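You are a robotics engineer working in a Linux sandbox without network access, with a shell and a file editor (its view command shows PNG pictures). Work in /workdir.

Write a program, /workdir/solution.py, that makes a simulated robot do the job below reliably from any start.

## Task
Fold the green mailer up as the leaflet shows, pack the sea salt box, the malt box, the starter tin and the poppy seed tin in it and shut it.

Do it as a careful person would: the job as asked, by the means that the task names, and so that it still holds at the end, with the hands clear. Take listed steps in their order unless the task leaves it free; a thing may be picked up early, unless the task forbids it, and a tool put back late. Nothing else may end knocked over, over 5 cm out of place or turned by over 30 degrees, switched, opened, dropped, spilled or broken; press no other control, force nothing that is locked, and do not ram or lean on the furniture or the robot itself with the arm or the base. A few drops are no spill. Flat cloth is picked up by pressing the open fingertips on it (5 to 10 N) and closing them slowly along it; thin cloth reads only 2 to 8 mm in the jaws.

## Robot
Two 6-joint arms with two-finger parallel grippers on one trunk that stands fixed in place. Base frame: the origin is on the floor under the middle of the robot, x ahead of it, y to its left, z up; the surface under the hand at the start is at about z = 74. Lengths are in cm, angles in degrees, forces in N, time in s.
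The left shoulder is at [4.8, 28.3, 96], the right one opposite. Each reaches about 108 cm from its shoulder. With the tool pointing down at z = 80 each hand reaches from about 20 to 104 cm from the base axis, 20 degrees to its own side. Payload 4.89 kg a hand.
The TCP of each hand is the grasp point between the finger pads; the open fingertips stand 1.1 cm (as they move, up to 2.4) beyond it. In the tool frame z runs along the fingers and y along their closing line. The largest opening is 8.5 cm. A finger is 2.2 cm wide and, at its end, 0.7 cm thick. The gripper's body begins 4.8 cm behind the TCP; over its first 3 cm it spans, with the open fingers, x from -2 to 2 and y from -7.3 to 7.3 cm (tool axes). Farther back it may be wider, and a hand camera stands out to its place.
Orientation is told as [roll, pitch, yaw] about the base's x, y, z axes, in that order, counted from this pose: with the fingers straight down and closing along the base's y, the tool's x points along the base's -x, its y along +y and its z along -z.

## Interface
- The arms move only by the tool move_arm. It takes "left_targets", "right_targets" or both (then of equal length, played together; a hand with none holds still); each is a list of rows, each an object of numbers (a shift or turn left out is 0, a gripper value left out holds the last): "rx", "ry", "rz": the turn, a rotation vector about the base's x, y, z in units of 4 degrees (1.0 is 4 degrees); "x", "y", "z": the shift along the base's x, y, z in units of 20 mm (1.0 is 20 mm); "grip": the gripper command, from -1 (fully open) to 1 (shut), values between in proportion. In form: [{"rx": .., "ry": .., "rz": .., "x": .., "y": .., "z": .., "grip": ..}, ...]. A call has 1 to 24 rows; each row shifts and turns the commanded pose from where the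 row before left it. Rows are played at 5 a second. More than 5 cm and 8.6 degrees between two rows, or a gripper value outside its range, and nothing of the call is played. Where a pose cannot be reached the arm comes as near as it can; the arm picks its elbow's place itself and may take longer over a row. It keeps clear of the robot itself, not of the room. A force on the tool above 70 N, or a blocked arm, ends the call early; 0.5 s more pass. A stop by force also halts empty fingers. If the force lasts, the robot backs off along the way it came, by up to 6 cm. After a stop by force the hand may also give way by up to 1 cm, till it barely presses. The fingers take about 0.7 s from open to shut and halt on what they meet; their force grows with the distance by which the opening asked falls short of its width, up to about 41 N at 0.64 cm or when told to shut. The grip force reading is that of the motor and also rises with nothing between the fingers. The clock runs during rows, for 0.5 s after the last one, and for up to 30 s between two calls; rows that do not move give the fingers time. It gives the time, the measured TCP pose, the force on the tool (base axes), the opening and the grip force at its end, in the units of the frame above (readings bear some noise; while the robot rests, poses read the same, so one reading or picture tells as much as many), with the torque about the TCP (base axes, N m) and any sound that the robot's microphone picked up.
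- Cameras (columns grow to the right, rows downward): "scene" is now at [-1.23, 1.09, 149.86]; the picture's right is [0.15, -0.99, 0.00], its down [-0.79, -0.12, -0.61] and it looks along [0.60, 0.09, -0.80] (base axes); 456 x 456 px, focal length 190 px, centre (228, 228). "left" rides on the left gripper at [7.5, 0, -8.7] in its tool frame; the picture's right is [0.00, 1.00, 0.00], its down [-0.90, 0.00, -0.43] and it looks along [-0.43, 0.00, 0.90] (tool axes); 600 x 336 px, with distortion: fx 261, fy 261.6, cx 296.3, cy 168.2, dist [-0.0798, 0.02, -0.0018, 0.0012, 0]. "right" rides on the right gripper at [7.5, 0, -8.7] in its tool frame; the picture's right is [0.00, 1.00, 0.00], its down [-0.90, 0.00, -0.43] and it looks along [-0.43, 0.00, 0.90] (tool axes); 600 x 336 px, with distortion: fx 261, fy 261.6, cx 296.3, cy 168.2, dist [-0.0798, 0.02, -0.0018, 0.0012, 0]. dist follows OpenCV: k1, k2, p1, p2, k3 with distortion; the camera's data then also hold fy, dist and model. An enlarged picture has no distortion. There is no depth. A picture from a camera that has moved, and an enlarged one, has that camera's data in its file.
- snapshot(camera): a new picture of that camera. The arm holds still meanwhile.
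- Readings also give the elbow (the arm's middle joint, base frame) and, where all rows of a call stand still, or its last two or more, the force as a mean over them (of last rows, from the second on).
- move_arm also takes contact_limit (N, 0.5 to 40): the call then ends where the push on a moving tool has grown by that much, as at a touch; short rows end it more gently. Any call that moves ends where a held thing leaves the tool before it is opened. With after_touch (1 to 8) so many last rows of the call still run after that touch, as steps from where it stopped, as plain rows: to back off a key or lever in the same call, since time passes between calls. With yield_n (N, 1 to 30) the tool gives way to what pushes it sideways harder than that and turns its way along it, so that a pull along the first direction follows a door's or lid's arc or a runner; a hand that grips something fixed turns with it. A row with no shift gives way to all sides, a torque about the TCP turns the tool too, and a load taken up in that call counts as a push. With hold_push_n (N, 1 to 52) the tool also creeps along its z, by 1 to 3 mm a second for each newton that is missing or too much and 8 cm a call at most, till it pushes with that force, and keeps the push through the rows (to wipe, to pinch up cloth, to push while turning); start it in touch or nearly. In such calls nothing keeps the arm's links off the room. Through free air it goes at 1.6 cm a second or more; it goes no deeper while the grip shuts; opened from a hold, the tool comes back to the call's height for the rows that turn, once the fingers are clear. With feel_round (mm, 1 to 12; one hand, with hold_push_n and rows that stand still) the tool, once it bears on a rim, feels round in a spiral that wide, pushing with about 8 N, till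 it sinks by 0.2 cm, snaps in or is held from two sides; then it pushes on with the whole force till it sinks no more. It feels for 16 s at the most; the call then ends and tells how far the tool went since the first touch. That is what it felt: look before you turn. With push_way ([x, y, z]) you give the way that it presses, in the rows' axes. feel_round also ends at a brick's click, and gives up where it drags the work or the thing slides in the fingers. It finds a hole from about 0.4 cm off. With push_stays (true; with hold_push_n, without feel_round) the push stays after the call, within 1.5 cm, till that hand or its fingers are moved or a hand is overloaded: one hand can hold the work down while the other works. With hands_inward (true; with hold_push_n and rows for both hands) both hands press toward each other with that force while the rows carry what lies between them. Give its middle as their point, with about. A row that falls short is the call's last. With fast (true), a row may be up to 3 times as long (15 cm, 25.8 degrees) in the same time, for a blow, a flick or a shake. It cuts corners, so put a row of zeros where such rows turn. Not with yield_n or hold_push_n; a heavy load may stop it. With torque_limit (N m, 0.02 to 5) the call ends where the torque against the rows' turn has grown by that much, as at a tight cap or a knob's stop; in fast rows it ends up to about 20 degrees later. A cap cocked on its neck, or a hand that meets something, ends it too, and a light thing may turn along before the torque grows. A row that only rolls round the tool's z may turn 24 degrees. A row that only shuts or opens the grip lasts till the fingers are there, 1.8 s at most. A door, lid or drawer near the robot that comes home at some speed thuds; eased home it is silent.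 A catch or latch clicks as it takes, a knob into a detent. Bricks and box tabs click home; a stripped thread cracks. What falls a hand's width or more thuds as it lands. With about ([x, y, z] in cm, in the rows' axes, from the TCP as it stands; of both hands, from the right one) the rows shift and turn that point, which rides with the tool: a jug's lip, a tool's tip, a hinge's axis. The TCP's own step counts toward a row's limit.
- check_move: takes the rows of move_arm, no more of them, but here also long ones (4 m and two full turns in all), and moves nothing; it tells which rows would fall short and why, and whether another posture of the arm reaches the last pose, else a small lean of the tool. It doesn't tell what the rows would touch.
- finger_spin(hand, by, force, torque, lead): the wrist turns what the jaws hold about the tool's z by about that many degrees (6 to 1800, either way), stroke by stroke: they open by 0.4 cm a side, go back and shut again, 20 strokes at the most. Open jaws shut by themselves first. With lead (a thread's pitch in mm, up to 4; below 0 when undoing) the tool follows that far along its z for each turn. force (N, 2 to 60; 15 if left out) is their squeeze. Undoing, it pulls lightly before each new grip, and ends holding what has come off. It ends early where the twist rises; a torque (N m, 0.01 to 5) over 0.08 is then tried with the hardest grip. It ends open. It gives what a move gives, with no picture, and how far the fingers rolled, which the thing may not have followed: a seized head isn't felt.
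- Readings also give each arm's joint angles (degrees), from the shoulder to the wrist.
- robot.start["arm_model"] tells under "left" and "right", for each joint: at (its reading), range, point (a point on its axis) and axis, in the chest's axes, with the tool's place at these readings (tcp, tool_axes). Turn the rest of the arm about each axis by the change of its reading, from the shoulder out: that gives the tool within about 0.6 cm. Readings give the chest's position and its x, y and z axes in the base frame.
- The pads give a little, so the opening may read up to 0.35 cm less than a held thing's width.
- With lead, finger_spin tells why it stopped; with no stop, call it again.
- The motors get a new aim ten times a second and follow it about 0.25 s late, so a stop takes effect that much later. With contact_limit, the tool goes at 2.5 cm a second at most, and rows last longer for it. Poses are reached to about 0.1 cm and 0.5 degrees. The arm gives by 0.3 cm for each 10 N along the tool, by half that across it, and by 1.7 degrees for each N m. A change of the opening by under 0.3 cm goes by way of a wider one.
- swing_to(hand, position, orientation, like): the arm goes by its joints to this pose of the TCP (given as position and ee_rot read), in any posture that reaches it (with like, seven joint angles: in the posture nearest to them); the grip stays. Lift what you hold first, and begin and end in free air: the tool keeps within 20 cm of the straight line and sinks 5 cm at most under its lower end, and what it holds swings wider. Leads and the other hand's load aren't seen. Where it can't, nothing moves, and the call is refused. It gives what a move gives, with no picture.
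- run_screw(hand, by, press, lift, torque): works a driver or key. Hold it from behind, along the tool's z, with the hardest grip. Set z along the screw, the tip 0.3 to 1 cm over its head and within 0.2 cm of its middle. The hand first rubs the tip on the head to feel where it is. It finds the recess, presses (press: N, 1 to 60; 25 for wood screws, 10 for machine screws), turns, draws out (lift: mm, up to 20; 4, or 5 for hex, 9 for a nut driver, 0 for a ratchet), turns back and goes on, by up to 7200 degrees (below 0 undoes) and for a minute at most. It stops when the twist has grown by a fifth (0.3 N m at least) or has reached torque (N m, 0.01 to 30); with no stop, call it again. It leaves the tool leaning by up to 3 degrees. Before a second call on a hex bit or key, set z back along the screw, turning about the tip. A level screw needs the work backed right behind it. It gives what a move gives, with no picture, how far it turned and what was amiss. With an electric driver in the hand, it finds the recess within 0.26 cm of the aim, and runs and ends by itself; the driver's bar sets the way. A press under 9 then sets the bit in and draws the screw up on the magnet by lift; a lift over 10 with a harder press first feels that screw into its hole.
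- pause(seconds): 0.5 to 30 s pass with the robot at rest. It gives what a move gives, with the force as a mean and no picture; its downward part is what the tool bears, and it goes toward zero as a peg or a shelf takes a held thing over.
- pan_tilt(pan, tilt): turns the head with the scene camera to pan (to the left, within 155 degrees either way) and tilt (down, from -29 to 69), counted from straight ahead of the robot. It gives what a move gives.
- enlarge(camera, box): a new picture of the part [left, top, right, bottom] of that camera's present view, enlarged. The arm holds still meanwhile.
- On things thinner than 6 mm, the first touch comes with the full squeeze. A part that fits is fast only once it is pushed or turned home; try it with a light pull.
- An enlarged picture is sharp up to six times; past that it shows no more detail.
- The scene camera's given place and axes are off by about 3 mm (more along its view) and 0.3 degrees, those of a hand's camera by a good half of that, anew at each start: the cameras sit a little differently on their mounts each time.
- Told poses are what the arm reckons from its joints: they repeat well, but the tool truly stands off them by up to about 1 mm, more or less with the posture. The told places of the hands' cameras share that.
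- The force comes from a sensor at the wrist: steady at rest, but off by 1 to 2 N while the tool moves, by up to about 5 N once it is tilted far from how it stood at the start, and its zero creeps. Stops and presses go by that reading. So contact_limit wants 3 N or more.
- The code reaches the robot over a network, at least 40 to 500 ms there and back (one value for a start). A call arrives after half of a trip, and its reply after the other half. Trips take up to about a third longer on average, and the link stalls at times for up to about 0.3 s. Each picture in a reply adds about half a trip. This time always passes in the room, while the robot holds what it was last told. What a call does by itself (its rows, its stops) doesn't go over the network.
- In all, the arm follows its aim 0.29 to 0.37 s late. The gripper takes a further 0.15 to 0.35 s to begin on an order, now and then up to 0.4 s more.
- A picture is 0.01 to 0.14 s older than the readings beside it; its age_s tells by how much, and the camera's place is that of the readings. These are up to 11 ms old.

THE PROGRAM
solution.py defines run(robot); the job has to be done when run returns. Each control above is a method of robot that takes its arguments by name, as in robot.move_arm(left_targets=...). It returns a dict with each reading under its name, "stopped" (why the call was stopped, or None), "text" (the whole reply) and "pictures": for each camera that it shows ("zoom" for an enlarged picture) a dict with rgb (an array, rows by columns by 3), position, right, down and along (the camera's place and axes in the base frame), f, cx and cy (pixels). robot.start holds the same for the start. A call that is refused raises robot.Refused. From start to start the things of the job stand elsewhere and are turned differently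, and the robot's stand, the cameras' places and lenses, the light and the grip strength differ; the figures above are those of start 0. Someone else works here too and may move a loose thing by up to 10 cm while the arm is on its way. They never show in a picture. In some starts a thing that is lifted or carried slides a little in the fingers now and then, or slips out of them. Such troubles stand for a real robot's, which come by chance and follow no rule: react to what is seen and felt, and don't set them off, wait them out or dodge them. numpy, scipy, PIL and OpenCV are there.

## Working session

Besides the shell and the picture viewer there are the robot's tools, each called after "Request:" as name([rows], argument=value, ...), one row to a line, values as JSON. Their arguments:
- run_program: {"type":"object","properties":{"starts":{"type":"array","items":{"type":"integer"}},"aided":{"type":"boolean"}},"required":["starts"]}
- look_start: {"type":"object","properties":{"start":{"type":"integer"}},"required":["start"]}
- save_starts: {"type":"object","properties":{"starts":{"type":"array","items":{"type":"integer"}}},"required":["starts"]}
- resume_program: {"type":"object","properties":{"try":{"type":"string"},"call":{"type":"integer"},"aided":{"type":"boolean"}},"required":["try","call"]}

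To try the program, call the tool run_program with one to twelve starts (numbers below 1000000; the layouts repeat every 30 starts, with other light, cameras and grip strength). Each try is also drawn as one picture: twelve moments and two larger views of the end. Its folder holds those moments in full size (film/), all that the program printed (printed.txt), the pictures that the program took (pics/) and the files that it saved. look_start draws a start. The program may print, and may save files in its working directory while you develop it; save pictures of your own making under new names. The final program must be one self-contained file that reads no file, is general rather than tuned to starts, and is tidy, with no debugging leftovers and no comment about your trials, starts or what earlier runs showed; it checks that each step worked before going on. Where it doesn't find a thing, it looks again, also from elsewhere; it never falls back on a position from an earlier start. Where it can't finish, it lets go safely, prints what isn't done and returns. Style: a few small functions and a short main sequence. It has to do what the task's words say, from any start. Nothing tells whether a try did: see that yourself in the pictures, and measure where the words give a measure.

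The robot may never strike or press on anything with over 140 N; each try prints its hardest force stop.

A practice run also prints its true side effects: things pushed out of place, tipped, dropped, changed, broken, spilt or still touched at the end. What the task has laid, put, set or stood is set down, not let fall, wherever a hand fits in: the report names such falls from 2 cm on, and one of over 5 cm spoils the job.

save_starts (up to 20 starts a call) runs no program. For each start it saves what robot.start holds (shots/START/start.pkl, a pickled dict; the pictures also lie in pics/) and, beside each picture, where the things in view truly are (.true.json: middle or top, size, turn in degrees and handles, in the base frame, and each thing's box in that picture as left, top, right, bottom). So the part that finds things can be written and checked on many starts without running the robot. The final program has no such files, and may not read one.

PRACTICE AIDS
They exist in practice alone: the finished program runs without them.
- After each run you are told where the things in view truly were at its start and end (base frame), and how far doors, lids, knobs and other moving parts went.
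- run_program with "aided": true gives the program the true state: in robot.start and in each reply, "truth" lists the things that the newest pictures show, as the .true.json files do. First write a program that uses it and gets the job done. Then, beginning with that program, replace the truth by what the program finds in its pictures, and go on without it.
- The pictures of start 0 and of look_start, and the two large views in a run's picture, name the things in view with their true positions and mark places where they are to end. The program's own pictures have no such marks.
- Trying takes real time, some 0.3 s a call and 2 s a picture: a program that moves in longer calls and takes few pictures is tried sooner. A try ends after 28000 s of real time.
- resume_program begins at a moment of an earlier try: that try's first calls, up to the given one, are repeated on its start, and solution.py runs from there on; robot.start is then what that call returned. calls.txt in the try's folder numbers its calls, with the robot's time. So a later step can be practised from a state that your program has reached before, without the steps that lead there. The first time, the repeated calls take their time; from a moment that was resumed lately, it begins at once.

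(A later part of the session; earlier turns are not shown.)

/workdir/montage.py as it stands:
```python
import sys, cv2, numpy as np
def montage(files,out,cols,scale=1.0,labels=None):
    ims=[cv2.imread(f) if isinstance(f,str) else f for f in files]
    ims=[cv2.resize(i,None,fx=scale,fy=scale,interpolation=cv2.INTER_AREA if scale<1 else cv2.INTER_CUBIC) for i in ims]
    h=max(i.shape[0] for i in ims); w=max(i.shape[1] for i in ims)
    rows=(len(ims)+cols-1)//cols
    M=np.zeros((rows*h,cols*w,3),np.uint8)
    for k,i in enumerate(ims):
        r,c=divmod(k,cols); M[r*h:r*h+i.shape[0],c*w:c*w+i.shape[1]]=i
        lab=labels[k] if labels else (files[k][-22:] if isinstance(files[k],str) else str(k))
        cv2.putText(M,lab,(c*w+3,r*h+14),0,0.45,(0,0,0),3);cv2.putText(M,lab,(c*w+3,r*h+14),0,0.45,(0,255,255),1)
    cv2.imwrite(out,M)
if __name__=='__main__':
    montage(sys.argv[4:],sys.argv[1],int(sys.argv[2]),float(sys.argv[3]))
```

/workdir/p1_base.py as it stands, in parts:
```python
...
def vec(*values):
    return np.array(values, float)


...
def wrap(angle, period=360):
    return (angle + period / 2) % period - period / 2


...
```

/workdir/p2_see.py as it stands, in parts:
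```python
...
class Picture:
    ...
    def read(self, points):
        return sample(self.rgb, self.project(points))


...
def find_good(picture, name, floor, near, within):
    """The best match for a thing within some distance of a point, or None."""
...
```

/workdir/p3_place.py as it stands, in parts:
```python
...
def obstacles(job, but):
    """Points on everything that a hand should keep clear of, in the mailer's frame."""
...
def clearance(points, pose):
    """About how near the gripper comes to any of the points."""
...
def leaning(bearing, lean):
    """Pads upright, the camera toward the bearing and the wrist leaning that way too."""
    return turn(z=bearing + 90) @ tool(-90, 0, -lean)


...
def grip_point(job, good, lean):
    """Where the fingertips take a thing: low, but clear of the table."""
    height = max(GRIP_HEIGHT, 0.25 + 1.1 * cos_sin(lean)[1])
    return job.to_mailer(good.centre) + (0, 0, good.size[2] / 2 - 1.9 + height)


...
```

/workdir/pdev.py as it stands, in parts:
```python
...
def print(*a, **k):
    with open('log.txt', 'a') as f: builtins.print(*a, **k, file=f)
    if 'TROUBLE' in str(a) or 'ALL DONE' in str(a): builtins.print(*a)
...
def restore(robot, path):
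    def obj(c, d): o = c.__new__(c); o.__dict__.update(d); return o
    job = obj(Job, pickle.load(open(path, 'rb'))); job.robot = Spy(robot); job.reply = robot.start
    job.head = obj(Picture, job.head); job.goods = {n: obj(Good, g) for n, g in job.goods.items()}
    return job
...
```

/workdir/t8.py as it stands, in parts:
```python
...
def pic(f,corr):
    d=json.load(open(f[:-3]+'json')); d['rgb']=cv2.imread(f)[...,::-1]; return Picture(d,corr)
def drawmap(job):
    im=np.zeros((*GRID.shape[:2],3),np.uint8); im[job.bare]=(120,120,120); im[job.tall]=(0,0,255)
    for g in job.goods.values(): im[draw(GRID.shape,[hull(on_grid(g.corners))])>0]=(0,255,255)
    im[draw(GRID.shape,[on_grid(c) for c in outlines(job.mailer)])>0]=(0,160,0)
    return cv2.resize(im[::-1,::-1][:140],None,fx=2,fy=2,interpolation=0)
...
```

```bash
cd /workdir; cat p4_fold.py p5_pack.py p6_shut.py p7_main.py
```

```text
# ---------------------------------------------------------------- folding the tray

def hand(side, swing=0, out=0, ahead=0):
    """A hand's orientation: the camera swung toward its own side, the wrist leaning out and toward the lid."""
    return tool(side * swing - 90, side * out, ahead)


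def stand_by(job, sides=HAND):
    """Take the hands out to the sides of the mailer."""
    job.move({side: [[vec(27 * side, -8, 14), hand(side), 0]] for side in sides})


def observe(job, *folds):
    """Find the mailer's place anew, and the angles of the named folds."""
    picture = job.look(job.to_robot(vec(0, 5, 4)), 26)
    mailer = job.mailer
    for _ in range(2):
        mailer = fit_mailer(picture, mailer, POSE, span=12)[0]
        for fold in folds:
            least = -44 if 'ear' in fold[0] else 56 if fold == 'back' and 'front' in mailer else 0
            mailer[fold] = find_fold(picture, mailer, fold, range(least, 125, 4))
        mailer, found = fit_mailer(picture, mailer, {**POSE, **dict.fromkeys(folds, 8)}, span=6)
        if found > 130:
            job.mailer = mailer
            job.take_frame(mailer)
            return [mailer[fold] for fold in folds]
        picture = job.look(job.to_robot(vec(0, 5, 4)), 36)
        mailer = search_mailer(picture, job.mailer, np.arange(-45, 46, 3))
        check(mailer, 'the mailer is not found')
    raise Trouble('the mailer is not folded as it should be')


def behind_back_wall(side, angle, radius=19, u=5.8):
    axes = hand(side, blend(angle, (10, 90), (0, 90)), blend(angle, (20, 70, 120, 160), (60, 48, 15, 10)),
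                blend(angle, (20, 90, 120, 160), (-4, 12, 15, 5)))
    cos, sin = cos_sin(angle)
    return against((side * u, 5.4 + radius * cos, HALF_CARD + radius * sin), (0, sin, -cos), axes)


def raise_back_wall(job, side):
    """Tip the blank over the table's edge to get a finger under its flap; then hold the base and lift the flap."""
    spot, pressing = vec(-3 * side, -11.2, 0), hand(-side, out=10)
    x, y, _ = job.to_robot(spot)
    depth = 0.21 * (edge_x(job, y) - x) - 2 * HALF_CARD
    job.move({-side: [[spot + (0, 0, 6), pressing, 0], spot + (0, 0, 1)],
              side: [[vec(14 * side, 23.7, 8), behind_back_wall(side, 0)[1], 0], vec(11 * side, 23.7, 2.4)]})
    job.go(-side, [against(spot - (0, 0, depth), (0, 0, 1), pressing, gap=0)], 0.3)
    job.go(side, [vec(5.8 * side, 23.7, 2.4)], 2)
    job.go(-side, [spot + (0, 0, 1), spot + (0, 0, 5), [vec(-side, -0.5, 6), hand(-side, ahead=-38), 8],
                   vec(-side, -0.5, 2.6)], 2)
    job.hold_down(-side, 14)
    job.mailer['back'] = 10
    observe(job)
    job.go(side, [behind_back_wall(side, angle) for angle in (*range(15, 116, 5), *range(105, 44, -10))], 2)
    job.stop_holding(-side)
    job.move({side: [job.tip(side) + (16 * side, 0, 0)], -side: [job.tip(-side) + (0, -4, 4)]})
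    job.mailer['back'] = 62


def crease_back_wall(job, side, beyond):
    """Fold the back wall forward far enough that it springs back to upright."""
    def near_hinge(angle):
        return behind_back_wall(side, angle, 5.2, 0)

    start = int(job.mailer['back']) - 17
    point, axes, _ = behind_back_wall(side, start)
    job.move({-side: [[vec(-17.5 * side, 0, 6), hand(-side, 90, 30), 6.5], vec(-17.5 * side, 0, 1.9)],
              side: [[point + (16 * side, 0, 0), axes, 0], point]})
    job.hold_down(-side, 18)
    job.go(side, [behind_back_wall(side, angle, u=blend(angle, (100, 120), (5.8, 0)))
                  for angle in (*range(start, 121, 5), 125)] + [near_hinge(122), near_hinge(135)], 2)
    job.go(side, [near_hinge(angle) for angle in range(140, 171, 5)], 0.25, contact_limit=8)
    job.go(side, [job.tip(side) + (0, -0.5, -1.3)], 0.25, yielding=True)
    for _ in range(14):
        _, v, z = job.tip(side, measured=True) - (0, 5.3, HALF_CARD)
        if np.degrees(np.arctan2(z, v) + np.arcsin(0.46 / np.hypot(z, v))) > beyond:
            break
        job.go(side, [job.tip(side) + (0, -0.1, -0.28), STILL], 0.15, yielding=True)
    job.go(side, [*map(near_hinge, range(150, 119, -10)), behind_back_wall(side, 120, u=0),
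                  *(behind_back_wall(side, angle) for angle in (100, 85, 70))], 2)
    job.go(side, [job.tip(side) + (16 * side, 0, 0)])
    job.stop_holding(-side)
    job.mailer.update({'back': 95, ('back ear', -1): -37, ('back ear', 1): -37})


def fold_back_wall(job):
    side, beyond = 1 if job.mailer['y'] <= 0 else -1, 158
    for _ in range(6):
        if job.mailer.get('back', 0) < 35:
            raise_back_wall(job, side)
        else:
            crease_back_wall(job, side, beyond)
            beyond += 3
        stand_by(job)
        if observe(job, 'back')[0] > 86:
            return
        if job.mailer['back'] < 8:
            place_blank(job)
    raise Trouble('the back wall does not stay up')


def outside_front_wall(angle, radius=4.8):
    axes, (cos, sin) = hand(1, out=10, ahead=blend(angle, (60, 120), (-30, -15))), cos_sin(angle)
    return [vec(5, -5.4 - radius * cos - 0.15 * sin, HALF_CARD + radius * sin - 0.15 * cos) + 1.1 * axes[:, 0], axes, 0]


def pinch(job, side, thickness):
    job.grip(side, 0)
    check(thickness - 0.2 < job.width(side) < thickness + 0.4, 'the fingers missed the card')


def let_go(job, side):
    job.grip(side, 3, yielding=True)
    job.go(side, [job.drawn_back(side, 7)])


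def pinch_front_wall(job, side):
    """Draw the leaning front wall upright between the jaws, and hold the mailer by it."""
    job.go(side, [vec(16 * side, -8, 12), [vec(6.3 * side, -6.4, 11), hand(side, 90, 10), 6.5], vec(5 * side, -6.4, 3.6)])
    job.go(side, [[vec(5 * side, -5.4, 3.6), None, 1.5], [None, None, 0]], 0.4)
    pinch(job, side, 0.3)


def fold_front_wall(job):
    """Lift the overhanging front wall from below, crease it and draw the mailer on to the table by it."""
    job.move({-1: [[vec(-15, -3, 6), hand(-1, 0, 25, -16), 0], vec(-4, -2, 4), vec(-4, 0.8, 1.9)],
              1: [[vec(5, -15, 6), outside_front_wall(0)[1], 0], vec(5, -15, -2)]})
    job.hold_down(-1, 16)
    angles = *range(-10, 111, 10), 112, *range(105, 44, -10)
    job.go(1, [outside_front_wall(-20, 5), *map(outside_front_wall, angles)], 1.5)
    job.go(1, [job.tip(1) + (0, -2, 4), vec(9, -8, 12)])
    pinch_front_wall(job, 1)
    job.stop_holding(-1)
    job.go(-1, [job.tip(-1) - (0, 1, 0), job.drawn_back(-1, 9) - (3, 1, 0), vec(-22, -2, 12)])
    job.go(1, [job.tip(1) + (0, DRAW_IN, 0)], 1)
    job.mailer['x'], job.mailer['y'], _ = job.to_robot(vec(0, DRAW_IN, 0))
    job.mailer['front'] = 90
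    check(observe(job, 'front')[0] > 80, 'the front wall is not up')
    felt = np.clip(job.tip(1, measured=True)[1] + 5.45, -0.5, 0.5)  # the jaws place the wall better than the head does
    job.correction = job.correction[0], job.correction[1] + job.axes[:, 1] * felt
    observe(job)


def behind_ear(side, end, angle):
    if end > 0:
        axes = hand(side, 0, blend(angle, (130, 165), (50, 43)), blend(angle, (0, 60, 110, 165), (10, -10, -12, -28)))
    else:
        axes = hand(side, 0, 50, blend(angle, (0, 70, 130, 165), (-10, 0, 0, 8)))
    (cos, sin), radius = cos_sin(angle), 3.7 if end > 0 else 3.4
    return against((side * (9 + radius * cos), end * (5.4 - radius * sin), 2.1), (side * sin, end * cos, 0), axes)


def fold_ears(job, side):
    """Fold the ears of one side in so far that they spring back to square."""
    for end, ear, start in ((1, ('back ear', side), -40), (-1, ('front ear', side), -10)):
        for _ in range(3):
            point, axes, _ = behind_ear(side, end, start)
            job.go(side, [[point + (6 * side, 3 * end, 5), axes, 0], point + (2 * side, 2.5 * end, 0),
                          point + (0, 1.5 * end, 0)])
            job.go(side, [behind_ear(side, end, angle) for angle in (*range(start, 161, 10), 169)], 1.5)
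            job.go(side, [STILL, *(behind_ear(side, end, angle) for angle in range(155, 64, -15))], 1.5)
            job.go(side, [job.tip(side) + (9 * side, 0, 4)])
            job.mailer[ear] = 85
            if observe(job, 'back', ear)[1] > 65:
                break
        else:
            raise Trouble(f'the {HAND[side]} {ear[0]} does not stay in')


def under_side_wall(side, angle):
    axes, (cos, sin) = hand(side, 0, blend(angle, (0, 90), (45, 40)), blend(angle, (30, 90), (0, -10))), cos_sin(angle)
    return against((side * (9.33 + 11.2 * cos), 0, HALF_CARD + 11.2 * sin), (side * sin, 0, -cos), axes)


def straighten_back_wall(job, side):
    """Push the lid forward if it leans back, as the ear then stands too high for the side wall to go over."""
    if observe(job, 'back')[0] > 88:
        return
    beside, behind = vec(22 * side, 10.5, 11.5), vec(11.5 * side, 10.5, 11.5)
    job.go(side, [[vec(22 * side, 0, 9), hand(side, 0, 45), 0], beside, behind])
    job.go(side, [vec(11.5 * side, 5.2, 11.5), STILL], 1)
    job.go(side, [behind, beside, vec(22 * side, 0, 9)])
    job.mailer['back'] = 90


def raise_side_wall(job, side):
    """Tip the mailer with the other hand, so that a finger gets under the side wall, and stand that up."""
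    point, axes = job.tip(-side), job.orientation(-side)
    tipping, edge = turn(y=-7 * side), vec((-9.5 if job.mailer.get(('outer', -side)) else -22) * side, 0, 0)
    job.move({-side: [[edge + tipping @ (point - edge), tipping @ axes]],
              side: [[vec(25.5 * side, 0, 6), hand(side, 0, 45), 0]]}, 1.5)
    job.go(side, [vec(24.5 * side, 0, 1), vec(20.5 * side, 0, 1)], 1.5)
    job.go(-side, [[point, axes]], 0.7)
    job.mailer['outer', side] = 90
    for start in (10, 30, 30, 30):
        job.go(side, [under_side_wall(side, angle) for angle in (*range(start, 91, 10), 95)], 1)
        back, outer = observe(job, 'back', ('outer', side))
        check(outer > 75, f'the {HAND[side]} wall did not come up')
        if back > 85:
            return
        straighten_back_wall(job, side)


def astride(side, inner, outer):
    """The pose with one fingertip at each of two points (u, z) across a side wall."""
    (u, z), (across, drop) = np.add(inner, outer) / 2, np.subtract(outer, inner) * (1, -1)
    axes = turn(x=10) @ hand(side, 0, np.degrees(np.arctan2(drop, across)))
    return [vec(side * u, 0, z), axes, np.hypot(across, drop) - 0.7]


ROLL = (((7.3, 11.15), (11.3, 7.8)), ((5.3, 9.55), (10, 5.5)), ((4.3, 7.05), (9.85, 4.2)), ((4.3, 4), (9.85, 2.6)),
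        ((5.5, 1.8), (9.85, 1.5)), ((6.6, 0.9), (9.85, 0.9)), ((7.5, 0.85), (9.85, 0.85)), ((8.15, 0.85), (9.85, 0.85)))
ROLL_AGAIN = (((10, 12), (16, 7)), ((9, 10), (14.5, 4)), ((6, 9.5), (11, 5)), *ROLL[1:])


def roll_side_wall(job, side, stages):
    """Roll the inner wall down over the ears between the jaws, and squeeze it home."""
    job.go(side, [pose for tips in stages for pose in (astride(side, *tips), STILL)], 0.6, yielding=True)
    job.go(side, [[None, None, 0], *[STILL] * 4], yielding=True)
    let_go(job, side)


def sprung_open(job, side):
    """Whether the side wall is seen to slant outward."""
    job.go(side, [job.tip(side) + (0, 0, 2), [vec(22 * side, 0, 11), hand(side, 0, 45), 0]])
    u, v = np.meshgrid(np.arange(11.5, 13, 0.2), np.arange(-4, 1, 0.5))
    return shows_card(job.look(job.origin, 20), job.to_robot(np.stack([side * u, v, u - 9], -1))).mean() > 0.5


def press_wall_top(job, side, v):
    job.go(side, [[vec(8.9 * side, v, 10), hand(side, ahead=-10), 0], vec(8.9 * side, v, 7.3)])
    job.go(side, [vec(8.9 * side, v, 5.5)], 0.2, contact_limit=12)
    job.go(side, [vec(8.9 * side, v, 9)])


def lock_side_wall(job, side):
    """Raise a side wall, roll it in and press on it till both tabs have clicked."""
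    straighten_back_wall(job, side)
    raise_side_wall(job, side)
    job.clicks = 0
    roll_side_wall(job, side, ROLL)
    for v in (-0.5, 0.5, -1.5, 1.5) * 2:
        if sprung_open(job, side):
            job.mailer['outer', side] = 48
            straighten_back_wall(job, side)
            job.clicks = 0
            roll_side_wall(job, side, ROLL_AGAIN)
            continue
        press_wall_top(job, side, v)
        if job.clicks >= 2:
            job.mailer.update({('outer', side): 90, ('top', side): 81, ('inner', side): 98})
            return
    raise Trouble(f'the tabs of the {HAND[side]} wall did not lock')


def hand_over(job, side):
    """Pass the front wall to the hand of this side."""
    pinch_front_wall(job, side)
    let_go(job, -side)
    job.go(-side, [vec(-20 * side, -6, 12)])
    observe(job)


def fold_side_walls(job):
    fold_ears(job, -1)
    hand_over(job, -1)
    fold_ears(job, 1)
    lock_side_wall(job, 1)
    hand_over(job, 1)
    lock_side_wall(job, -1)
    let_go(job, 1)
    stand_by(job)
    check(min(observe(job, 'back', 'front', ('outer', -1), ('outer', 1))) > 75, 'the walls do not stand')


# ---------------------------------------------------------------- packing

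def choose_slot(job, side, good, packed):
    """The lowest place in the tray where a thing stands firmly and the fingers have room."""
    v, u = np.mgrid[-6:6:0.1, -9:9:0.1]
    heights = np.full(u.shape, 2 * HALF_CARD)
    for corners in (job.to_mailer(job.goods[name].corners) for name in packed):
        heights = np.maximum(heights, corners[:, 2].max() * draw(u.shape, [hull((corners[:, :2] + (9, 6)) * 10)]))

    def area(across, along):
        return np.ones((int(10 * along) | 1, int(10 * across) | 1))

    length, width, _ = good.size
    level = np.maximum(cv2.dilate(heights, area(width + 0.3, length + 0.3)),
                       cv2.dilate(heights, area(width + 2.6, 2.4)) - 0.3)
    unsteady = cv2.erode(heights, area(1.6, 1.6)) < level - 0.4
    cramped = (abs(u) > np.where(level < 1, 2.85, 3.35)) | (abs(v - 0.4) > 1.5)
    best = (level + 5 * unsteady + 99 * cramped - 0.1 * side * u + 0.3 * abs(v - 0.4)).argmin()
    return vec(u.flat[best], v.flat[best], level.flat[best])


def carry_in(job, side, grasp, slot):
    """Take the held thing low over the table, then over the side wall and down into its place."""
    _, lean, width = grasp
    point = slot + (0, 0, GRIP_HEIGHT)
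    over_the_wall = [vec(17 * side, -1, 7.8), vec(slot[0], slot[1] - 0.6, 7.8), point + (0, -0.1, 0.9)]
    stopped = travel(job, side, [vec(17 * side, -1, CARRY_HEIGHT), leaning(-90, lean), 0], carrying=True)
    if not (stopped or job.width(side) < width - 1 or job.go(side, over_the_wall, 2.5, carrying=True)):
        put_down(job, side, point, width)


def find_in_tray(job, side, name):
    """Look into the tray for a thing, from one place after another."""
    job.go(side, [np.maximum(job.tip(side), (-99, -99, 10))])
    for u, v in ((2, 0.5), (0, 3)):
        job.go(side, [[vec(side * u, v, 11), leaning(-90, 8), 8.5]])
        picture = job.look_from(side)
        seen = [find_good(picture, name, TABLE + level, job.to_robot(vec(0, 0, level)), 9) for level in (0.3, 2.2)]
        seen = [good for good in seen if good and np.all(abs(job.to_mailer(good.centre)) < (8, 5, 5))]
        if seen:
            return min(seen, key=lambda good: good.misfit)
    return None


def pack_good(job, name, packed):
    for _ in range(6):
        observe(job)
        survey(job, [name])
        side = side_of(job, name)
        grasp = pick_up(job, side, name)
        good = job.goods[name]
        if grasp and not suits_tray(good, *grasp[1:]):
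            set_aside(job, side, name, grasp, area_round(job.mailer, (19, 20, 8)))
        elif grasp:
            carry_in(job, side, grasp, choose_slot(job, side, good, packed))
            inside = find_in_tray(job, side, name)
            if inside:
                job.goods[name] = inside
                return stand_by(job, [side])
        travel(job, side, [vec(27 * side, -8, 14), hand(side), 0])
    raise Trouble(f'the {name} could not be packed')


def pack_goods(job):
    """Stand the boxes on the tray's floor and the tins on the boxes."""
    packed = []
    for name in COLOURS:
        pack_good(job, name, packed)
        packed.append(name)


# ---------------------------------------------------------------- shutting

def on_lid(tilt, u, inward, along):
    """A point given from the lid's hinge, when the lid leans forward by tilt."""
    return vec(u, 5.95, 6.22) + turn(x=tilt) @ (0, -inward, along)


def round_lid(side, u, inner, outer, along, tilt=-5):
    """The pose with one fingertip before the lid and one behind it, coming in from the side.

    The hand is kept steep, so that the forearm stays clear of the table when the lid comes down.
    """
    return [on_lid(tilt, side * u, (inner + outer) / 2, along), turn(x=tilt) @ hand(side, 90, 43), max(0, inner - outer)]


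def behind_wing(side, angle):
    """One finger turns the wing in, while the other goes behind the lid to squeeze against."""
    (cos, sin), radius = cos_sin(angle), blend(angle, (100, 170), (3.6, 2.8))
    inner = radius * sin - 0.2 * cos - blend(angle, (80, 100), (0.7, 0))
    outer = blend(angle, (40, 75, 120, 160), (min(inner, 1.5), -1, -0.8, -0.15))
    return round_lid(side, 8.2 + radius * cos + blend(angle, (0, 60), (0, 0.75)) + 0.15 * sin, inner, outer, 5.7)


def fold_wing(job, side, beyond):
    point, axes, _ = behind_wing(side, -10)
    job.go(side, [[point + (7 * side, 0, 4), axes, 0], point + (4 * side, 2, 2), point + (0, 1.5, 0)])
    job.go(side, [behind_wing(side, angle) for angle in range(-10, beyond + 1, 10)], 1.2)


def fold_wings(job):
    """Fold both wings in, and keep hold of the lid and its right wing."""
    job.go(-1, [[vec(-24, 2, 22), hand(-1, 90, 45), 5], round_lid(-1, 13, 2.5, -2.5, 14.5),
                round_lid(-1, 5.2, 2.5, -2.5, 6.8)])
    pinch(job, -1, 0.3)
    fold_wing(job, 1, 170)
    pinch(job, 1, 0.7)
    job.grip(-1, 4)
    job.go(-1, [job.drawn_back(-1, 11)])
    fold_wing(job, -1, 160)
    job.go(-1, [behind_wing(-1, angle) for angle in range(160, 74, -10)], 1.2)
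    job.go(-1, [job.drawn_back(-1, 6)])
    job.mailer.update({('wing', -1): 88, ('wing', 1): 172})
    check(observe(job, ('wing', -1))[0] > 75, 'the left wing does not stay in')


def behind_flap(tilt, angle):
    (cos, sin), radius = cos_sin(tilt + angle), blend(angle, (60, 104), (3.8, 3))
    axes = hand(-1, 0, 25, blend(tilt + angle, (50, 160), (-5, -35)))
    return against(on_lid(tilt, 4.5, 0, 10.45) + radius * vec(0, -sin, cos), (0, cos, sin), axes)


def behind_lid(tilt):
    cos, sin = cos_sin(tilt)
    return against(on_lid(tilt, -1, 0, 8.5), (0, cos, sin), hand(-1, 0, 25, -5))


def tuck_flap(job):
    """Lower the lid with one hand while the other steers the flap in behind the front wall."""
    def holding(tilt):
        return round_lid(1, 6.2, 0.55, -0.15, 5.7, tilt)[:2]

    job.go(1, [holding(tilt) for tilt in range(0, 51, 10)], 1)
    point, axes, _ = behind_flap(50, -10)
    job.go(-1, [[vec(-20, -2, 22), axes, 0], point + (0, 1, 3), point])
    job.go(-1, [behind_flap(50, angle) for angle in (*range(0, 121, 10), 125)], 1)
    tilts = range(53, 66, 3)
    job.move({-1: [behind_flap(tilt, 125) for tilt in tilts], 1: [holding(tilt) for tilt in tilts]}, 1)
    job.go(-1, [job.tip(-1) + (0, -2.5, 1), job.tip(-1) + (0, -2, 5.5), behind_lid(52), behind_lid(64)], 1.5)
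    job.grip(1, 1.6)
    job.go(1, [job.drawn_back(1, 9)], 1.5)


def lid_gap(job):
    """How far the lid's front stands above the walls, seen from the side between the open jaws."""
    job.go(1, [[vec(24, -1, 12), hand(1, 90, 45), 8.5], vec(22, -1, 5)])
    picture = job.look_from(1)
    job.go(1, [vec(24, -1, 12)])
    v, z = np.meshgrid(np.arange(-4.5, -2.5, 0.1), np.arange(4, 16, 0.1))
    green = shows_card(picture, job.to_robot(np.stack([0 * v + 8.2, v, z], -1))).mean(1) > 0.5
    check(green[:15].any(), 'the shut mailer is not seen')
    return z[green].max() - 6.6


def shut_lid(job):
    tuck_flap(job)
    for force in (6, 9, 12):
        job.go(-1, [behind_lid(tilt) for tilt in range(66, 91, 3)], 1)
        job.go(-1, [job.tip(-1) - (0, 0, 1.5)], 0.2, contact_limit=force)
        job.go(-1, [job.tip(-1) + (0, 0, 5)], 0.5)
        stand_by(job)
        job.mailer.update({'back': 90, 'front': 85, 'lid': 91, 'flap': 88, ('wing', 1): 100})
        observe(job)
        if lid_gap(job) < 0.6:
            return stand_by(job)
        job.go(-1, [vec(-18, 0, 20), behind_lid(30)])
    raise Trouble('the lid does not stay shut')


# ---------------------------------------------------------------- the job

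def withdraw(job):
    """Set down whatever is carried, let go and take the hands away."""
    for side in sorted(HAND, key=job.width, reverse=True):
        with suppress(Trouble, job.robot.Refused):
            job.sync()
            if job.opening[side] == 0 and job.width(side) > 1.5:
                job.go(side, [job.tip(side) * (1, 1, 0)], 0.4, carrying=True, contact_limit=4)
            job.grip(side, min(job.width(side) + 1.5, 8.5), yielding=True)
            job.go(side, [job.drawn_back(side, 9), np.maximum(job.drawn_back(side, 9), (-99, -99, 22))], 2)


STEPS = {
    "find the mailer and the table's edge": calibrate,
    'place the flat mailer': place_blank,
    'raise the back wall': fold_back_wall,
    'raise the front wall': fold_front_wall,
    'fold the ears in and lock the side walls': fold_side_walls,
    'pack the goods': pack_goods,
    'fold the wings in': fold_wings,
    'shut the lid': shut_lid,
}


def run(robot):
    job = Job(robot)
    for done, step in enumerate(STEPS.values()):
        try:
            step(job)
        except (Trouble, robot.Refused) as trouble:
            withdraw(job)
            print(f'Not done: {", ".join(list(STEPS)[done:])} ({trouble}).')
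            return
    print('The mailer is folded, packed and shut.')
```

```bash
cd /workdir; cat pdev.py main.py t8.py; cat runs/079_start14/log.txt | tail -40
```

```text
# ================================================================ development only
import functools, pickle, builtins
def print(*a, **k):
    with open('log.txt', 'a') as f: builtins.print(*a, **k, file=f)
    if 'TROUBLE' in str(a) or 'ALL DONE' in str(a): builtins.print(*a)
def _f(a, n=1): return '[' + ' '.join(f'{x:.{n}f}' for x in np.ravel(a)) + ']'
TRUTH = {}
_ab = lambda n: 'LID' if n == 'lid' else ''.join(w[0] for w in n.split()).upper()
class Spy:
    def __init__(s, r): s.r = r; s.start = r.start; s.Refused = r.Refused; s.n = 0; s.clock = 0
    def __getattr__(s, k):
        def call(**kw):
            out = getattr(s.r, k)(**kw); s.n += 1; s.clock = out.get('clock', s.clock)
            for t in out.get('truth') or []: TRUTH[t['name'].replace('green mailer ', '')] = t
            if k == 'move_arm' and ('short' in out['text'] or 'reach' in out['text']): print('   text:', [l[:260] for l in out['text'].split('\n') if 'short' in l or 'reach' in l])
            st = out.get('stopped')
            if st and 'as much as was asked' not in st: print('   stop:', st.replace('; the commanded pose is now the measured one', '')[:150])
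            return out
        return call
def say(job, tag, *more):
    print(f'{job.robot.clock:.0f}s #{job.robot.n}', tag, *more)
def hands(job):
    return ' '.join(f"{HAND[s][0]}{_f(job.tip(s, True))} F{_f(job.force(s), 0)} w{job.width(s):.1f}" for s in HAND)
def truth(job):
    m = TRUTH.get('green mailer')
    if not m or not job.mailer: return ''
    e = (vec(job.mailer['x'], job.mailer['y'], 0) - m['centre']) @ job.axes
    return f"err {_f(e[:2], 2)} {wrap(job.mailer['yaw'] - m['yaw']):.1f} | " + ' '.join(f"{_ab(n)}={t['now']:.0f}" for n, t in sorted(TRUTH.items()) if 'now' in t and abs(t['now']) > 1.5 and 'stamp' not in n)
def pose_of(m): return _f([m['x'], m['y'], m['yaw']])
def after(name, text):
    f = globals().get(name)
    if f is None: return
    def g(job, *a, **k):
        r = f(job, *a, **k); t = text(job, r, *a)
        if t is not None: say(job, name, t)
        return r
    globals()[name] = g
def good_err(job, n):
    g = job.goods[n]; t = TRUTH.get(n)
    return f"{n[:4]}{_f(g.centre[:2], 0)}m{g.misfit:.2f}" + (f" e{_f((g.centre - t['centre'])[:2])}" if t else '') + ('!' if g.size[2] > 2 else '')
after('calibrate', lambda j, r: f"edge {_f(j.edge, 2)} corr {_f(j.correction[0] @ (75, 0, 0) + j.correction[1] - (75, 0, 0), 2)}")
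after('choose_goal', lambda j, r: pose_of(r) + ' from ' + pose_of(j.mailer) + ' ' + truth(j) + ' '.join(good_err(j, n) for n in j.goods))
after('slide_blank', lambda j, r, c, p: f"{_f(np.array(c)[:, :2], 0)} from {pose_of(j.mailer)} to {pose_of(p[-1])} {hands(j)} {j.reply['stopped'] and 'STOPPED'}")
after('pick_up', lambda j, r, s, n: f"{r and _f(r)} w{j.width(s):.2f} {good_err(j, n)}")
after('put_down', lambda j, r, s, p, w: f"{r} {_f(p)}")
after('place_blank', lambda j, r: pose_of(j.mailer) + ' ' + truth(j))
def _nm(k): return k if isinstance(k, str) else 'LR'[k[1] > 0] + _ab(k[0])
def _true(keys):
    full = lambda k: {'back': 'back wall', 'front': 'front wall', 'flap': 'tuck flap'}.get(k, k) if isinstance(k, str) else HAND[k[1]] + ' ' + {'outer': 'outer wall', 'wing': 'lid wing'}.get(k[0], k[0])
    return [TRUTH.get(full(k), {}).get('now', np.nan) for k in keys]
def _err(job):
    m = TRUTH.get('green mailer')
    if not m: return pose_of(job.mailer)
    e = (vec(job.mailer['x'], job.mailer['y'], 0) - m['centre']) @ job.axes
    return f"{pose_of(job.mailer)} e{_f(e[:2])}{wrap(job.mailer['yaw'] - m['yaw']):.0f}"
after('observe', lambda j, r, *k: _err(j) + ''.join(f' {_nm(a)}={b:.0f}/{c:.0f}' for a, b, c in zip(k, r, _true(k))))
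after('press_wall_top', lambda j, r, s, v: f'clicks {j.clicks}')
after('sprung_open', lambda j, r, *a: f'{r} ' + truth(j))
after('hand_over', lambda j, r, s: save(j, f'hand{s}'))
after('choose_slot', lambda j, r, *a: _f(r))
after('find_in_tray', lambda j, r, s, n: r and f"{_f(j.to_mailer(r.centre))} m{r.misfit:.2f} " + (f"e{_f(r.centre - TRUTH[n]['centre'])}" if n in TRUTH else ''))
after('lid_gap', lambda j, r: f'{r:.2f} ' + truth(j))
def save(job, tag):
    d = {k: v for k, v in job.__dict__.items() if k not in ('robot', 'reply')}
    d['head'] = job.head.__dict__; d['goods'] = {n: g.__dict__ for n, g in job.goods.items()}
    pickle.dump(d, open(f'job_{tag}.pkl', 'wb')); say(job, 'SAVED', tag)
def restore(robot, path):
    def obj(c, d): o = c.__new__(c); o.__dict__.update(d); return o
    job = obj(Job, pickle.load(open(path, 'rb'))); job.robot = Spy(robot); job.reply = robot.start
    job.head = obj(Picture, job.head); job.goods = {n: obj(Good, g) for n, g in job.goods.items()}
    return job
NAMES = [f.__name__ for f in STEPS.values()]
def steps(job, first='calibrate', last='shut_lid'):
    try:
        for name in NAMES[NAMES.index(first):NAMES.index(last) + 1]:
            globals()[name](job); save(job, name)
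        print('ALL DONE', truth(job))
    except (Trouble, job.robot.Refused) as t:
        say(job, 'TROUBLE', t, hands(job)); job.look(job.to_robot(vec(0, 5, 4)), 26); print(truth(job)); withdraw(job)
def peek(job, tag, *only):
    old = dict(TRUTH); job.look(job.to_robot(vec(0, 2, 6)), 24); m = TRUTH['green mailer']
    o = ' '.join(f"{_ab(n)}={t['now']:.1f}" + '?' * (t is old.get(n)) for n, t in sorted(TRUTH.items()) if 'now' in t and (_ab(n) in only or not only and abs(t['now']) > 1.5))
    _, v, z = (vec(*TRUTH.get('lid', m)['centre']) - m['centre']) @ turn(z=m['yaw'])
    say(job, tag, _f(job.to_mailer(vec(*m['centre']))), f"{wrap(m['yaw'] - job.mailer['yaw']):.0f} bw{np.degrees(np.arctan2(z, v - 5.4)):.1f}", o, hands(job), job.clicks or '')
def dump(): builtins.print(open('log.txt').read())
def rebase(job, opening, pose=None):
    job.opening = dict(zip((-1, 1), opening)); job.sync()
    if pose: job.mailer.update(zip(POSE, pose)); job.take_frame(job.mailer)
def run(robot):
    steps(Job(Spy(robot)))
exec(''.join(open(f).read() for f in ('p1_base.py','p2_see.py','p3_place.py','p4_fold.py','p5_pack.py','p6_shut.py','p7_main.py','pdev.py')))
import sys,json,glob
from builtins import print
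class R: start=None; Refused=Exception
def pic(f,corr):
    d=json.load(open(f[:-3]+'json')); d['rgb']=cv2.imread(f)[...,::-1]; return Picture(d,corr)
def drawmap(job):
    im=np.zeros((*GRID.shape[:2],3),np.uint8); im[job.bare]=(120,120,120); im[job.tall]=(0,0,255)
    for g in job.goods.values(): im[draw(GRID.shape,[hull(on_grid(g.corners))])>0]=(0,255,255)
    im[draw(GRID.shape,[on_grid(c) for c in outlines(job.mailer)])>0]=(0,160,0)
    return cv2.resize(im[::-1,::-1][:140],None,fx=2,fy=2,interpolation=0)
if __name__=='__main__':
    ims=[]
    for run in sys.argv[1:]:
        job=restore(R,run+'/job_place_blank.pkl')
        n=int(re.search(r'#(\d+) SAVED place_blank',open(run+'/log.txt').read()).group(1))
        calls=[l.split()[3] for l in open(run+'/calls.txt') if l[0].isdigit()]
        k=sum(c=='enlarge' for c in calls[:n]); fs=sorted(glob.glob(run+'/pics/*zoom.png'))[k-2:k]
        map_table(job,[pic(f,job.correction) for f in fs]); ims.append(drawmap(job))
    while len(ims)%3: ims.append(ims[0]*0)
    cv2.imwrite('/tmp/m.png',np.vstack([np.hstack(ims[i:i+3]) for i in range(0,len(ims),3)]))
117s #63 observe [66.9 0.6 -89.6] e[-0.1 0.0]0
   stop: stopped in row 2 (right hand): the held thing left the tool
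134s #70 observe [67.0 0.6 -90.4] e[-0.1 0.1]1 back=46/46
   stop: stopped in row 2 (right hand): the held thing left the tool
176s #87 observe [66.8 0.5 -90.0] e[-0.1 0.0]0 back=92/91
176s #87 SAVED fold_back_wall
207s #99 observe [71.9 0.3 -90.1] e[0.0 0.0]-0 front=88/90
207s #100 observe [71.8 0.3 -90.1] e[0.0 -0.1]-0
207s #100 SAVED fold_front_wall
221s #105 observe [71.9 0.4 -89.7] e[-0.1 -0.1]0 back=78/78 LBE=100/81
235s #110 observe [71.9 0.4 -89.7] e[-0.1 -0.0]0 back=80/80 LFE=84/87
250s #117 observe [71.9 0.4 -89.4] e[-0.1 -0.0]1
250s #117 SAVED hand-1
265s #122 observe [71.9 0.4 -89.3] e[-0.1 -0.0]1 back=76/75 RBE=100/82
277s #127 observe [71.9 0.4 -89.4] e[-0.1 -0.0]1 back=77/77 RFE=84/87
277s #128 observe [71.9 0.5 -89.4] e[-0.2 -0.0]1 back=78/78
296s #136 observe [71.9 0.4 -89.7] e[-0.1 -0.1]0 back=86/88 RO=91/90
319s #143 sprung_open False err [-0.12 -0.09] 0.3 | BW=86 FW=89 LBE=81 LFE=87 RBE=90 RFE=90 RIW=103 ROW=90 RWT=76
325s #146 press_wall_top clicks 2
340s #153 observe [72.0 0.4 -89.5] e[-0.1 0.0]1
340s #153 SAVED hand1
340s #154 observe [72.0 0.4 -89.5] e[-0.1 0.0]1 back=86/86
362s #162 observe [72.1 0.4 -90.1] e[-0.1 -0.0]-0 back=90/91 LO=95/89
379s #169 sprung_open False err [-0.04 -0.00] -1.1 | BW=89 FW=89 LBE=90 LFE=90 LIW=103 LOW=90 LWT=6 RBE=90 RFE=90 RIW=98 ROW=90 RWT=81
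387s #172 press_wall_top clicks 2
395s #176 observe [72.0 0.5 -89.4] e[-0.1 -0.1]1 back=90/89 front=89/89 LO=89/90 RO=88/90
395s #176 SAVED fold_side_walls
395s #177 observe [72.0 0.5 -89.4] e[-0.1 -0.1]1
412s #189 pick_up [-162.6 8.0 3.8] w3.80 sea [74 35]m0.09 e[-0.0 -0.1]
412s #189 choose_slot [-2.8 0.4 0.3]
425s #194 put_down True [-2.8 0.4 0.9]
430s #198 find_in_tray [-3.2 0.6 1.2] m0.15 e[0.4 0.4 0.0]
433s #200 observe [72.1 0.5 -89.4] e[-0.1 -0.0]1
447s #212 pick_up [-90.6 8.0 3.8] w3.80 malt[65 -28]m0.06 e[-0.2 0.0]
447s #212 choose_slot [2.8 0.4 0.3]
458s #217 put_down True [2.8 0.4 0.9]
463s #221 find_in_tray [2.7 0.4 1.2] m0.10 e[-0.2 0.1 0.0]
466s #223 observe [72.1 0.5 -89.4] e[-0.1 -0.0]1
485s #236 TROUBLE the starter tin lies where it cannot be gripped l[-35.0 10.2 4.3] F[-0 -0 -2] w7.1 r[27.0 -8.0 14.0] F[-1 0 -0] w0.0
err [-0.13 -0.04] 0.6 | BW=89 FW=89 LBE=90 LFE=90 LIW=99 LOW=90 LWT=80 RBE=90 RFE=90 RIW=98 ROW=90 RWT=81
```

```bash
cd /workdir; ls runs/079_start14/pics | tail -12; tail -25 runs/079_start14/calls.txt | cut -c1-160; cd runs/079_start14/pics; f=$(ls *.png | tail -6); python3 /workdir/montage.py /tmp/a.png 3 0.6 $f; echo $f
```

```text
265_zoom.json
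265_zoom.png
266_zoom.json
266_zoom.png
269_left.json
269_left.png
273_left.json
273_left.png
277_left.json
277_left.png
278_zoom.json
278_zoom.png
217 458.5 s move_arm
218 459.6 s move_arm
219 461.6 s move_arm
220 462.9 s move_arm
221 463.2 s snapshot
222 466.0 s move_arm
223 466.2 s enlarge
224 466.8 s enlarge
225 467.3 s enlarge
226 469.0 s move_arm
227 470.3 s move_arm
228 470.6 s snapshot
229 471.1 s check_move
230 476.2 s move_arm
231 477.5 s move_arm
232 477.8 s snapshot
233 478.3 s check_move
234 483.6 s move_arm
235 485.0 s move_arm
236 485.3 s snapshot
237 485.7 s enlarge
238 487.4 s move_arm
239 490.4 s move_arm
240 492.5 s move_arm
241 494.6 s move_arm
265_zoom.png 266_zoom.png 269_left.png 273_left.png 277_left.png 278_zoom.png
```

View /tmp/a.png

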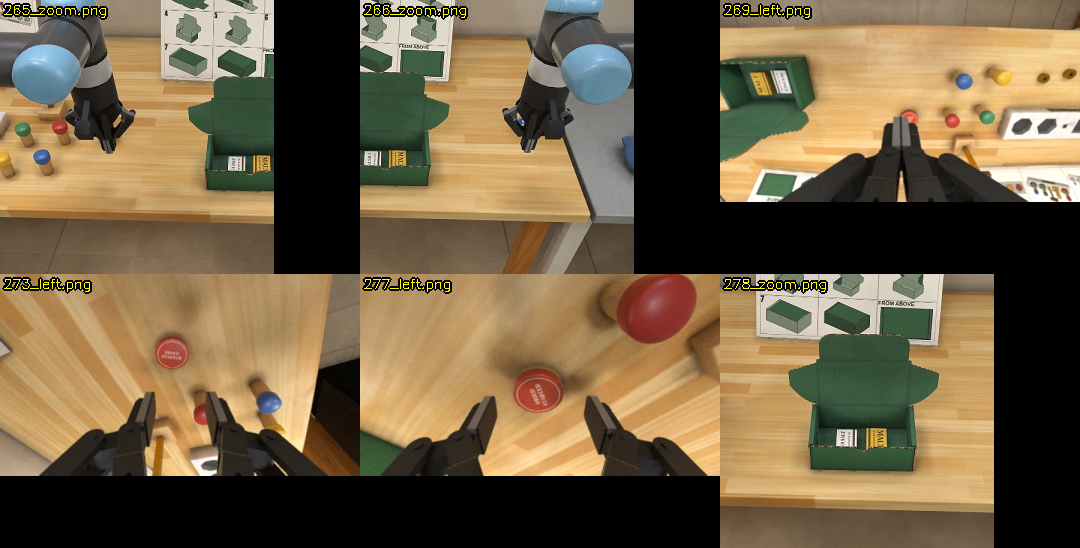

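```bash
cd /workdir; cat > t12.py <<'E'
exec(open('t8.py').read().split("if __name__")[0])
job=restore(R,'runs/079_start14/job_fold_side_walls.pkl')
im=drawmap(job); cv2.imwrite('/tmp/m.png',cv2.resize(im,None,fx=2,fy=2,interpolation=0))
print({n:g.centre for n,g in job.goods.items()})
for f in ('269','273','277'):
    p=pic(f'runs/079_start14/pics/{f}_left.png',(np.eye(3),np.zeros(3)))
    g=find_good(p,'starter tin',74,vec(82,34,75),14); print(f,g.centre,g.misfit,g.size)
    pts=obstacles(job,g.name)
    along=g.yaw-np.degrees(np.arctan2(job.axes[1,0],job.axes[0,0]))
    for off in range(0,360,15):
        b=wrap(along+off+90)-90
        if abs(b+90)<105: print(round(b),[round(clearance(pts,[grip_point(job,g,l),leaning(b,l),7.1]),1) for l in (8,18,28,38)])
E
python3 t12.py; head -12 runs/079_start14/log.txt
```

```text
{'malt box': array([ 65.4678168 , -28.42431567,  74.95      ]), 'poppy seed tin': array([ 86.60239209, -33.32302358,  74.95      ]), 'sea salt box': array([73.88441492, 35.15206051, 74.95      ]), 'starter tin': array([82.72668775, 34.87538506, 74.95      ])}
269 [81.60637112 35.35505755 76.45      ] 0.2551643450247076 [4.9 1.9 4.9]
-186 [np.float64(1.7), np.float64(1.7), np.float64(1.8), np.float64(-0.6)]
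-171 [np.float64(1.5), np.float64(1.5), np.float64(1.5), np.float64(-0.5)]
-156 [np.float64(1.7), np.float64(1.6), np.float64(1.7), np.float64(-0.7)]
-141 [np.float64(1.4), np.float64(1.4), np.float64(1.4), np.float64(-0.4)]
-126 [np.float64(1.9), np.float64(1.9), np.float64(1.4), np.float64(-0.6)]
-111 [np.float64(2.1), np.float64(1.7), np.float64(0.9), np.float64(-0.7)]
-96 [np.float64(2.1), np.float64(1.7), np.float64(0.8), np.float64(0.0)]
-81 [np.float64(2.5), np.float64(2.5), np.float64(2.5), np.float64(2.2)]
-66 [np.float64(2.6), np.float64(2.6), np.float64(2.6), np.float64(2.6)]
-51 [np.float64(2.3), np.float64(2.3), np.float64(2.5), np.float64(2.4)]
-36 [np.float64(2.3), np.float64(2.4), np.float64(2.6), np.float64(2.4)]
-21 [np.float64(1.4), np.float64(1.4), np.float64(1.4), np.float64(1.5)]
-6 [np.float64(1.6), np.float64(1.6), np.float64(1.6), np.float64(1.6)]
9 [np.float64(1.4), np.float64(1.3), np.float64(1.3), np.float64(1.4)]
273 [82.30293481 35.26200612 74.95      ] 0.09077749264346445 [4.9 4.9 1.9]
-181 [np.float64(1.5), np.float64(1.6), np.float64(-2.5), np.float64(-5.5)]
-166 [np.float64(1.5), np.float64(1.5), np.float64(-2.7), np.float64(-5.5)]
-151 [np.float64(1.5), np.float64(1.5), np.float64(-2.7), np.float64(-5.5)]
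-136 [np.float64(1.1), np.float64(1.1), np.float64(-2.1), np.float64(-5.2)]
-121 [np.float64(1.4), np.float64(0.7), np.float64(-0.5), np.float64(-2.9)]
-106 [np.float64(1.0), np.float64(0.3), np.float64(-0.5), np.float64(-0.9)]
-91 [np.float64(0.6), np.float64(0.5), np.float64(-0.1), np.float64(-0.1)]
-76 [np.float64(1.2), np.float64(1.1), np.float64(1.1), np.float64(1.2)]
-61 [np.float64(1.2), np.float64(1.3), np.float64(1.8), np.float64(1.9)]
-46 [np.float64(1.5), np.float64(1.8), np.float64(2.3), np.float64(1.8)]
-31 [np.float64(1.7), np.float64(1.3), np.float64(1.1), np.float64(1.1)]
-16 [np.float64(1.6), np.float64(1.6), np.float64(1.6), np.float64(1.4)]
-1 [np.float64(1.2), np.float64(1.1), np.float64(1.1), np.float64(1.1)]
14 [np.float64(1.5), np.float64(1.5), np.float64(1.5), np.float64(1.5)]
277 [83.58230012 46.82313253 74.95      ] 0.09367050241348546 [4.9 4.9 1.9]
-186 [np.float64(-1.9), np.float64(-1.9), np.float64(-1.9), np.float64(-5.5)]
-171 [np.float64(-1.9), np.float64(-1.9), np.float64(-1.3), np.float64(-5.5)]
-156 [np.float64(-1.9), np.float64(-1.3), np.float64(-1.1), np.float64(-5.5)]
-141 [np.float64(-1.9), np.float64(-1.9), np.float64(-1.2), np.float64(-5.5)]
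-126 [np.float64(-1.9), np.float64(-1.9), np.float64(-1.9), np.float64(-5.5)]
-111 [np.float64(-1.9), np.float64(-1.9), np.float64(-2.7), np.float64(-5.2)]
-96 [np.float64(-1.9), np.float64(-1.9), np.float64(-2.7), np.float64(-5.5)]
-81 [np.float64(-1.9), np.float64(-1.9), np.float64(-2.7), np.float64(-5.3)]
-66 [np.float64(-1.9), np.float64(-1.9), np.float64(-2.6), np.float64(-3.4)]
-51 [np.float64(-1.9), np.float64(-1.9), np.float64(-1.9), np.float64(-1.9)]
-36 [np.float64(-1.9), np.float64(-1.9), np.float64(-1.9), np.float64(-1.9)]
-21 [np.float64(-1.9), np.float64(-1.9), np.float64(-1.9), np.float64(-1.9)]
-6 [np.float64(-1.9), np.float64(-1.9), np.float64(-1.9), np.float64(-1.8)]
9 [np.float64(-1.9), np.float64(-1.9), np.float64(-1.9), np.float64(-1.3)]
24s #11 calibrate edge [59.70 0.12] corr [0.49 0.44 0.00]
24s #11 SAVED calibrate
27s #15 choose_goal [66.7 0.0 -89.9] from [73.1 3.9 -96.1] err [-0.07 -0.07] -0.1 | malt[74 -25]m0.07 e[0.2 0.2] popp[87 -33]m0.24 e[0.5 0.1] sea [74 35]m0.10 e[0.1 0.1] star[83 35]m0.18 e[0.2 0.2]
60s #35 pick_up [-2.1 8.0 3.8] w3.80 malt[68 -26]m0.07 e[-0.0 -0.1]
71s #39 put_down True [28.5 -1.8 0.6]
96s #52 slide_blank [-14 6 14 6] from [73.1 3.9 -96.1] to [66.7 -0.0 -89.9] l[-15.7 7.6 0.2] F[-0 -1 -0] w0.0 r[15.7 7.6 0.1] F[-1 0 0] w0.0 None
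100s #56 place_blank [66.9 0.7 -88.8] err [-0.11 -0.01] 0.2 | 
100s #56 SAVED place_blank
117s #63 observe [66.9 0.6 -89.6] e[-0.1 0.0]0
   stop: stopped in row 2 (right hand): the held thing left the tool
134s #70 observe [67.0 0.6 -90.4] e[-0.1 0.1]1 back=46/46
   stop: stopped in row 2 (right hand): the held thing left the tool
```

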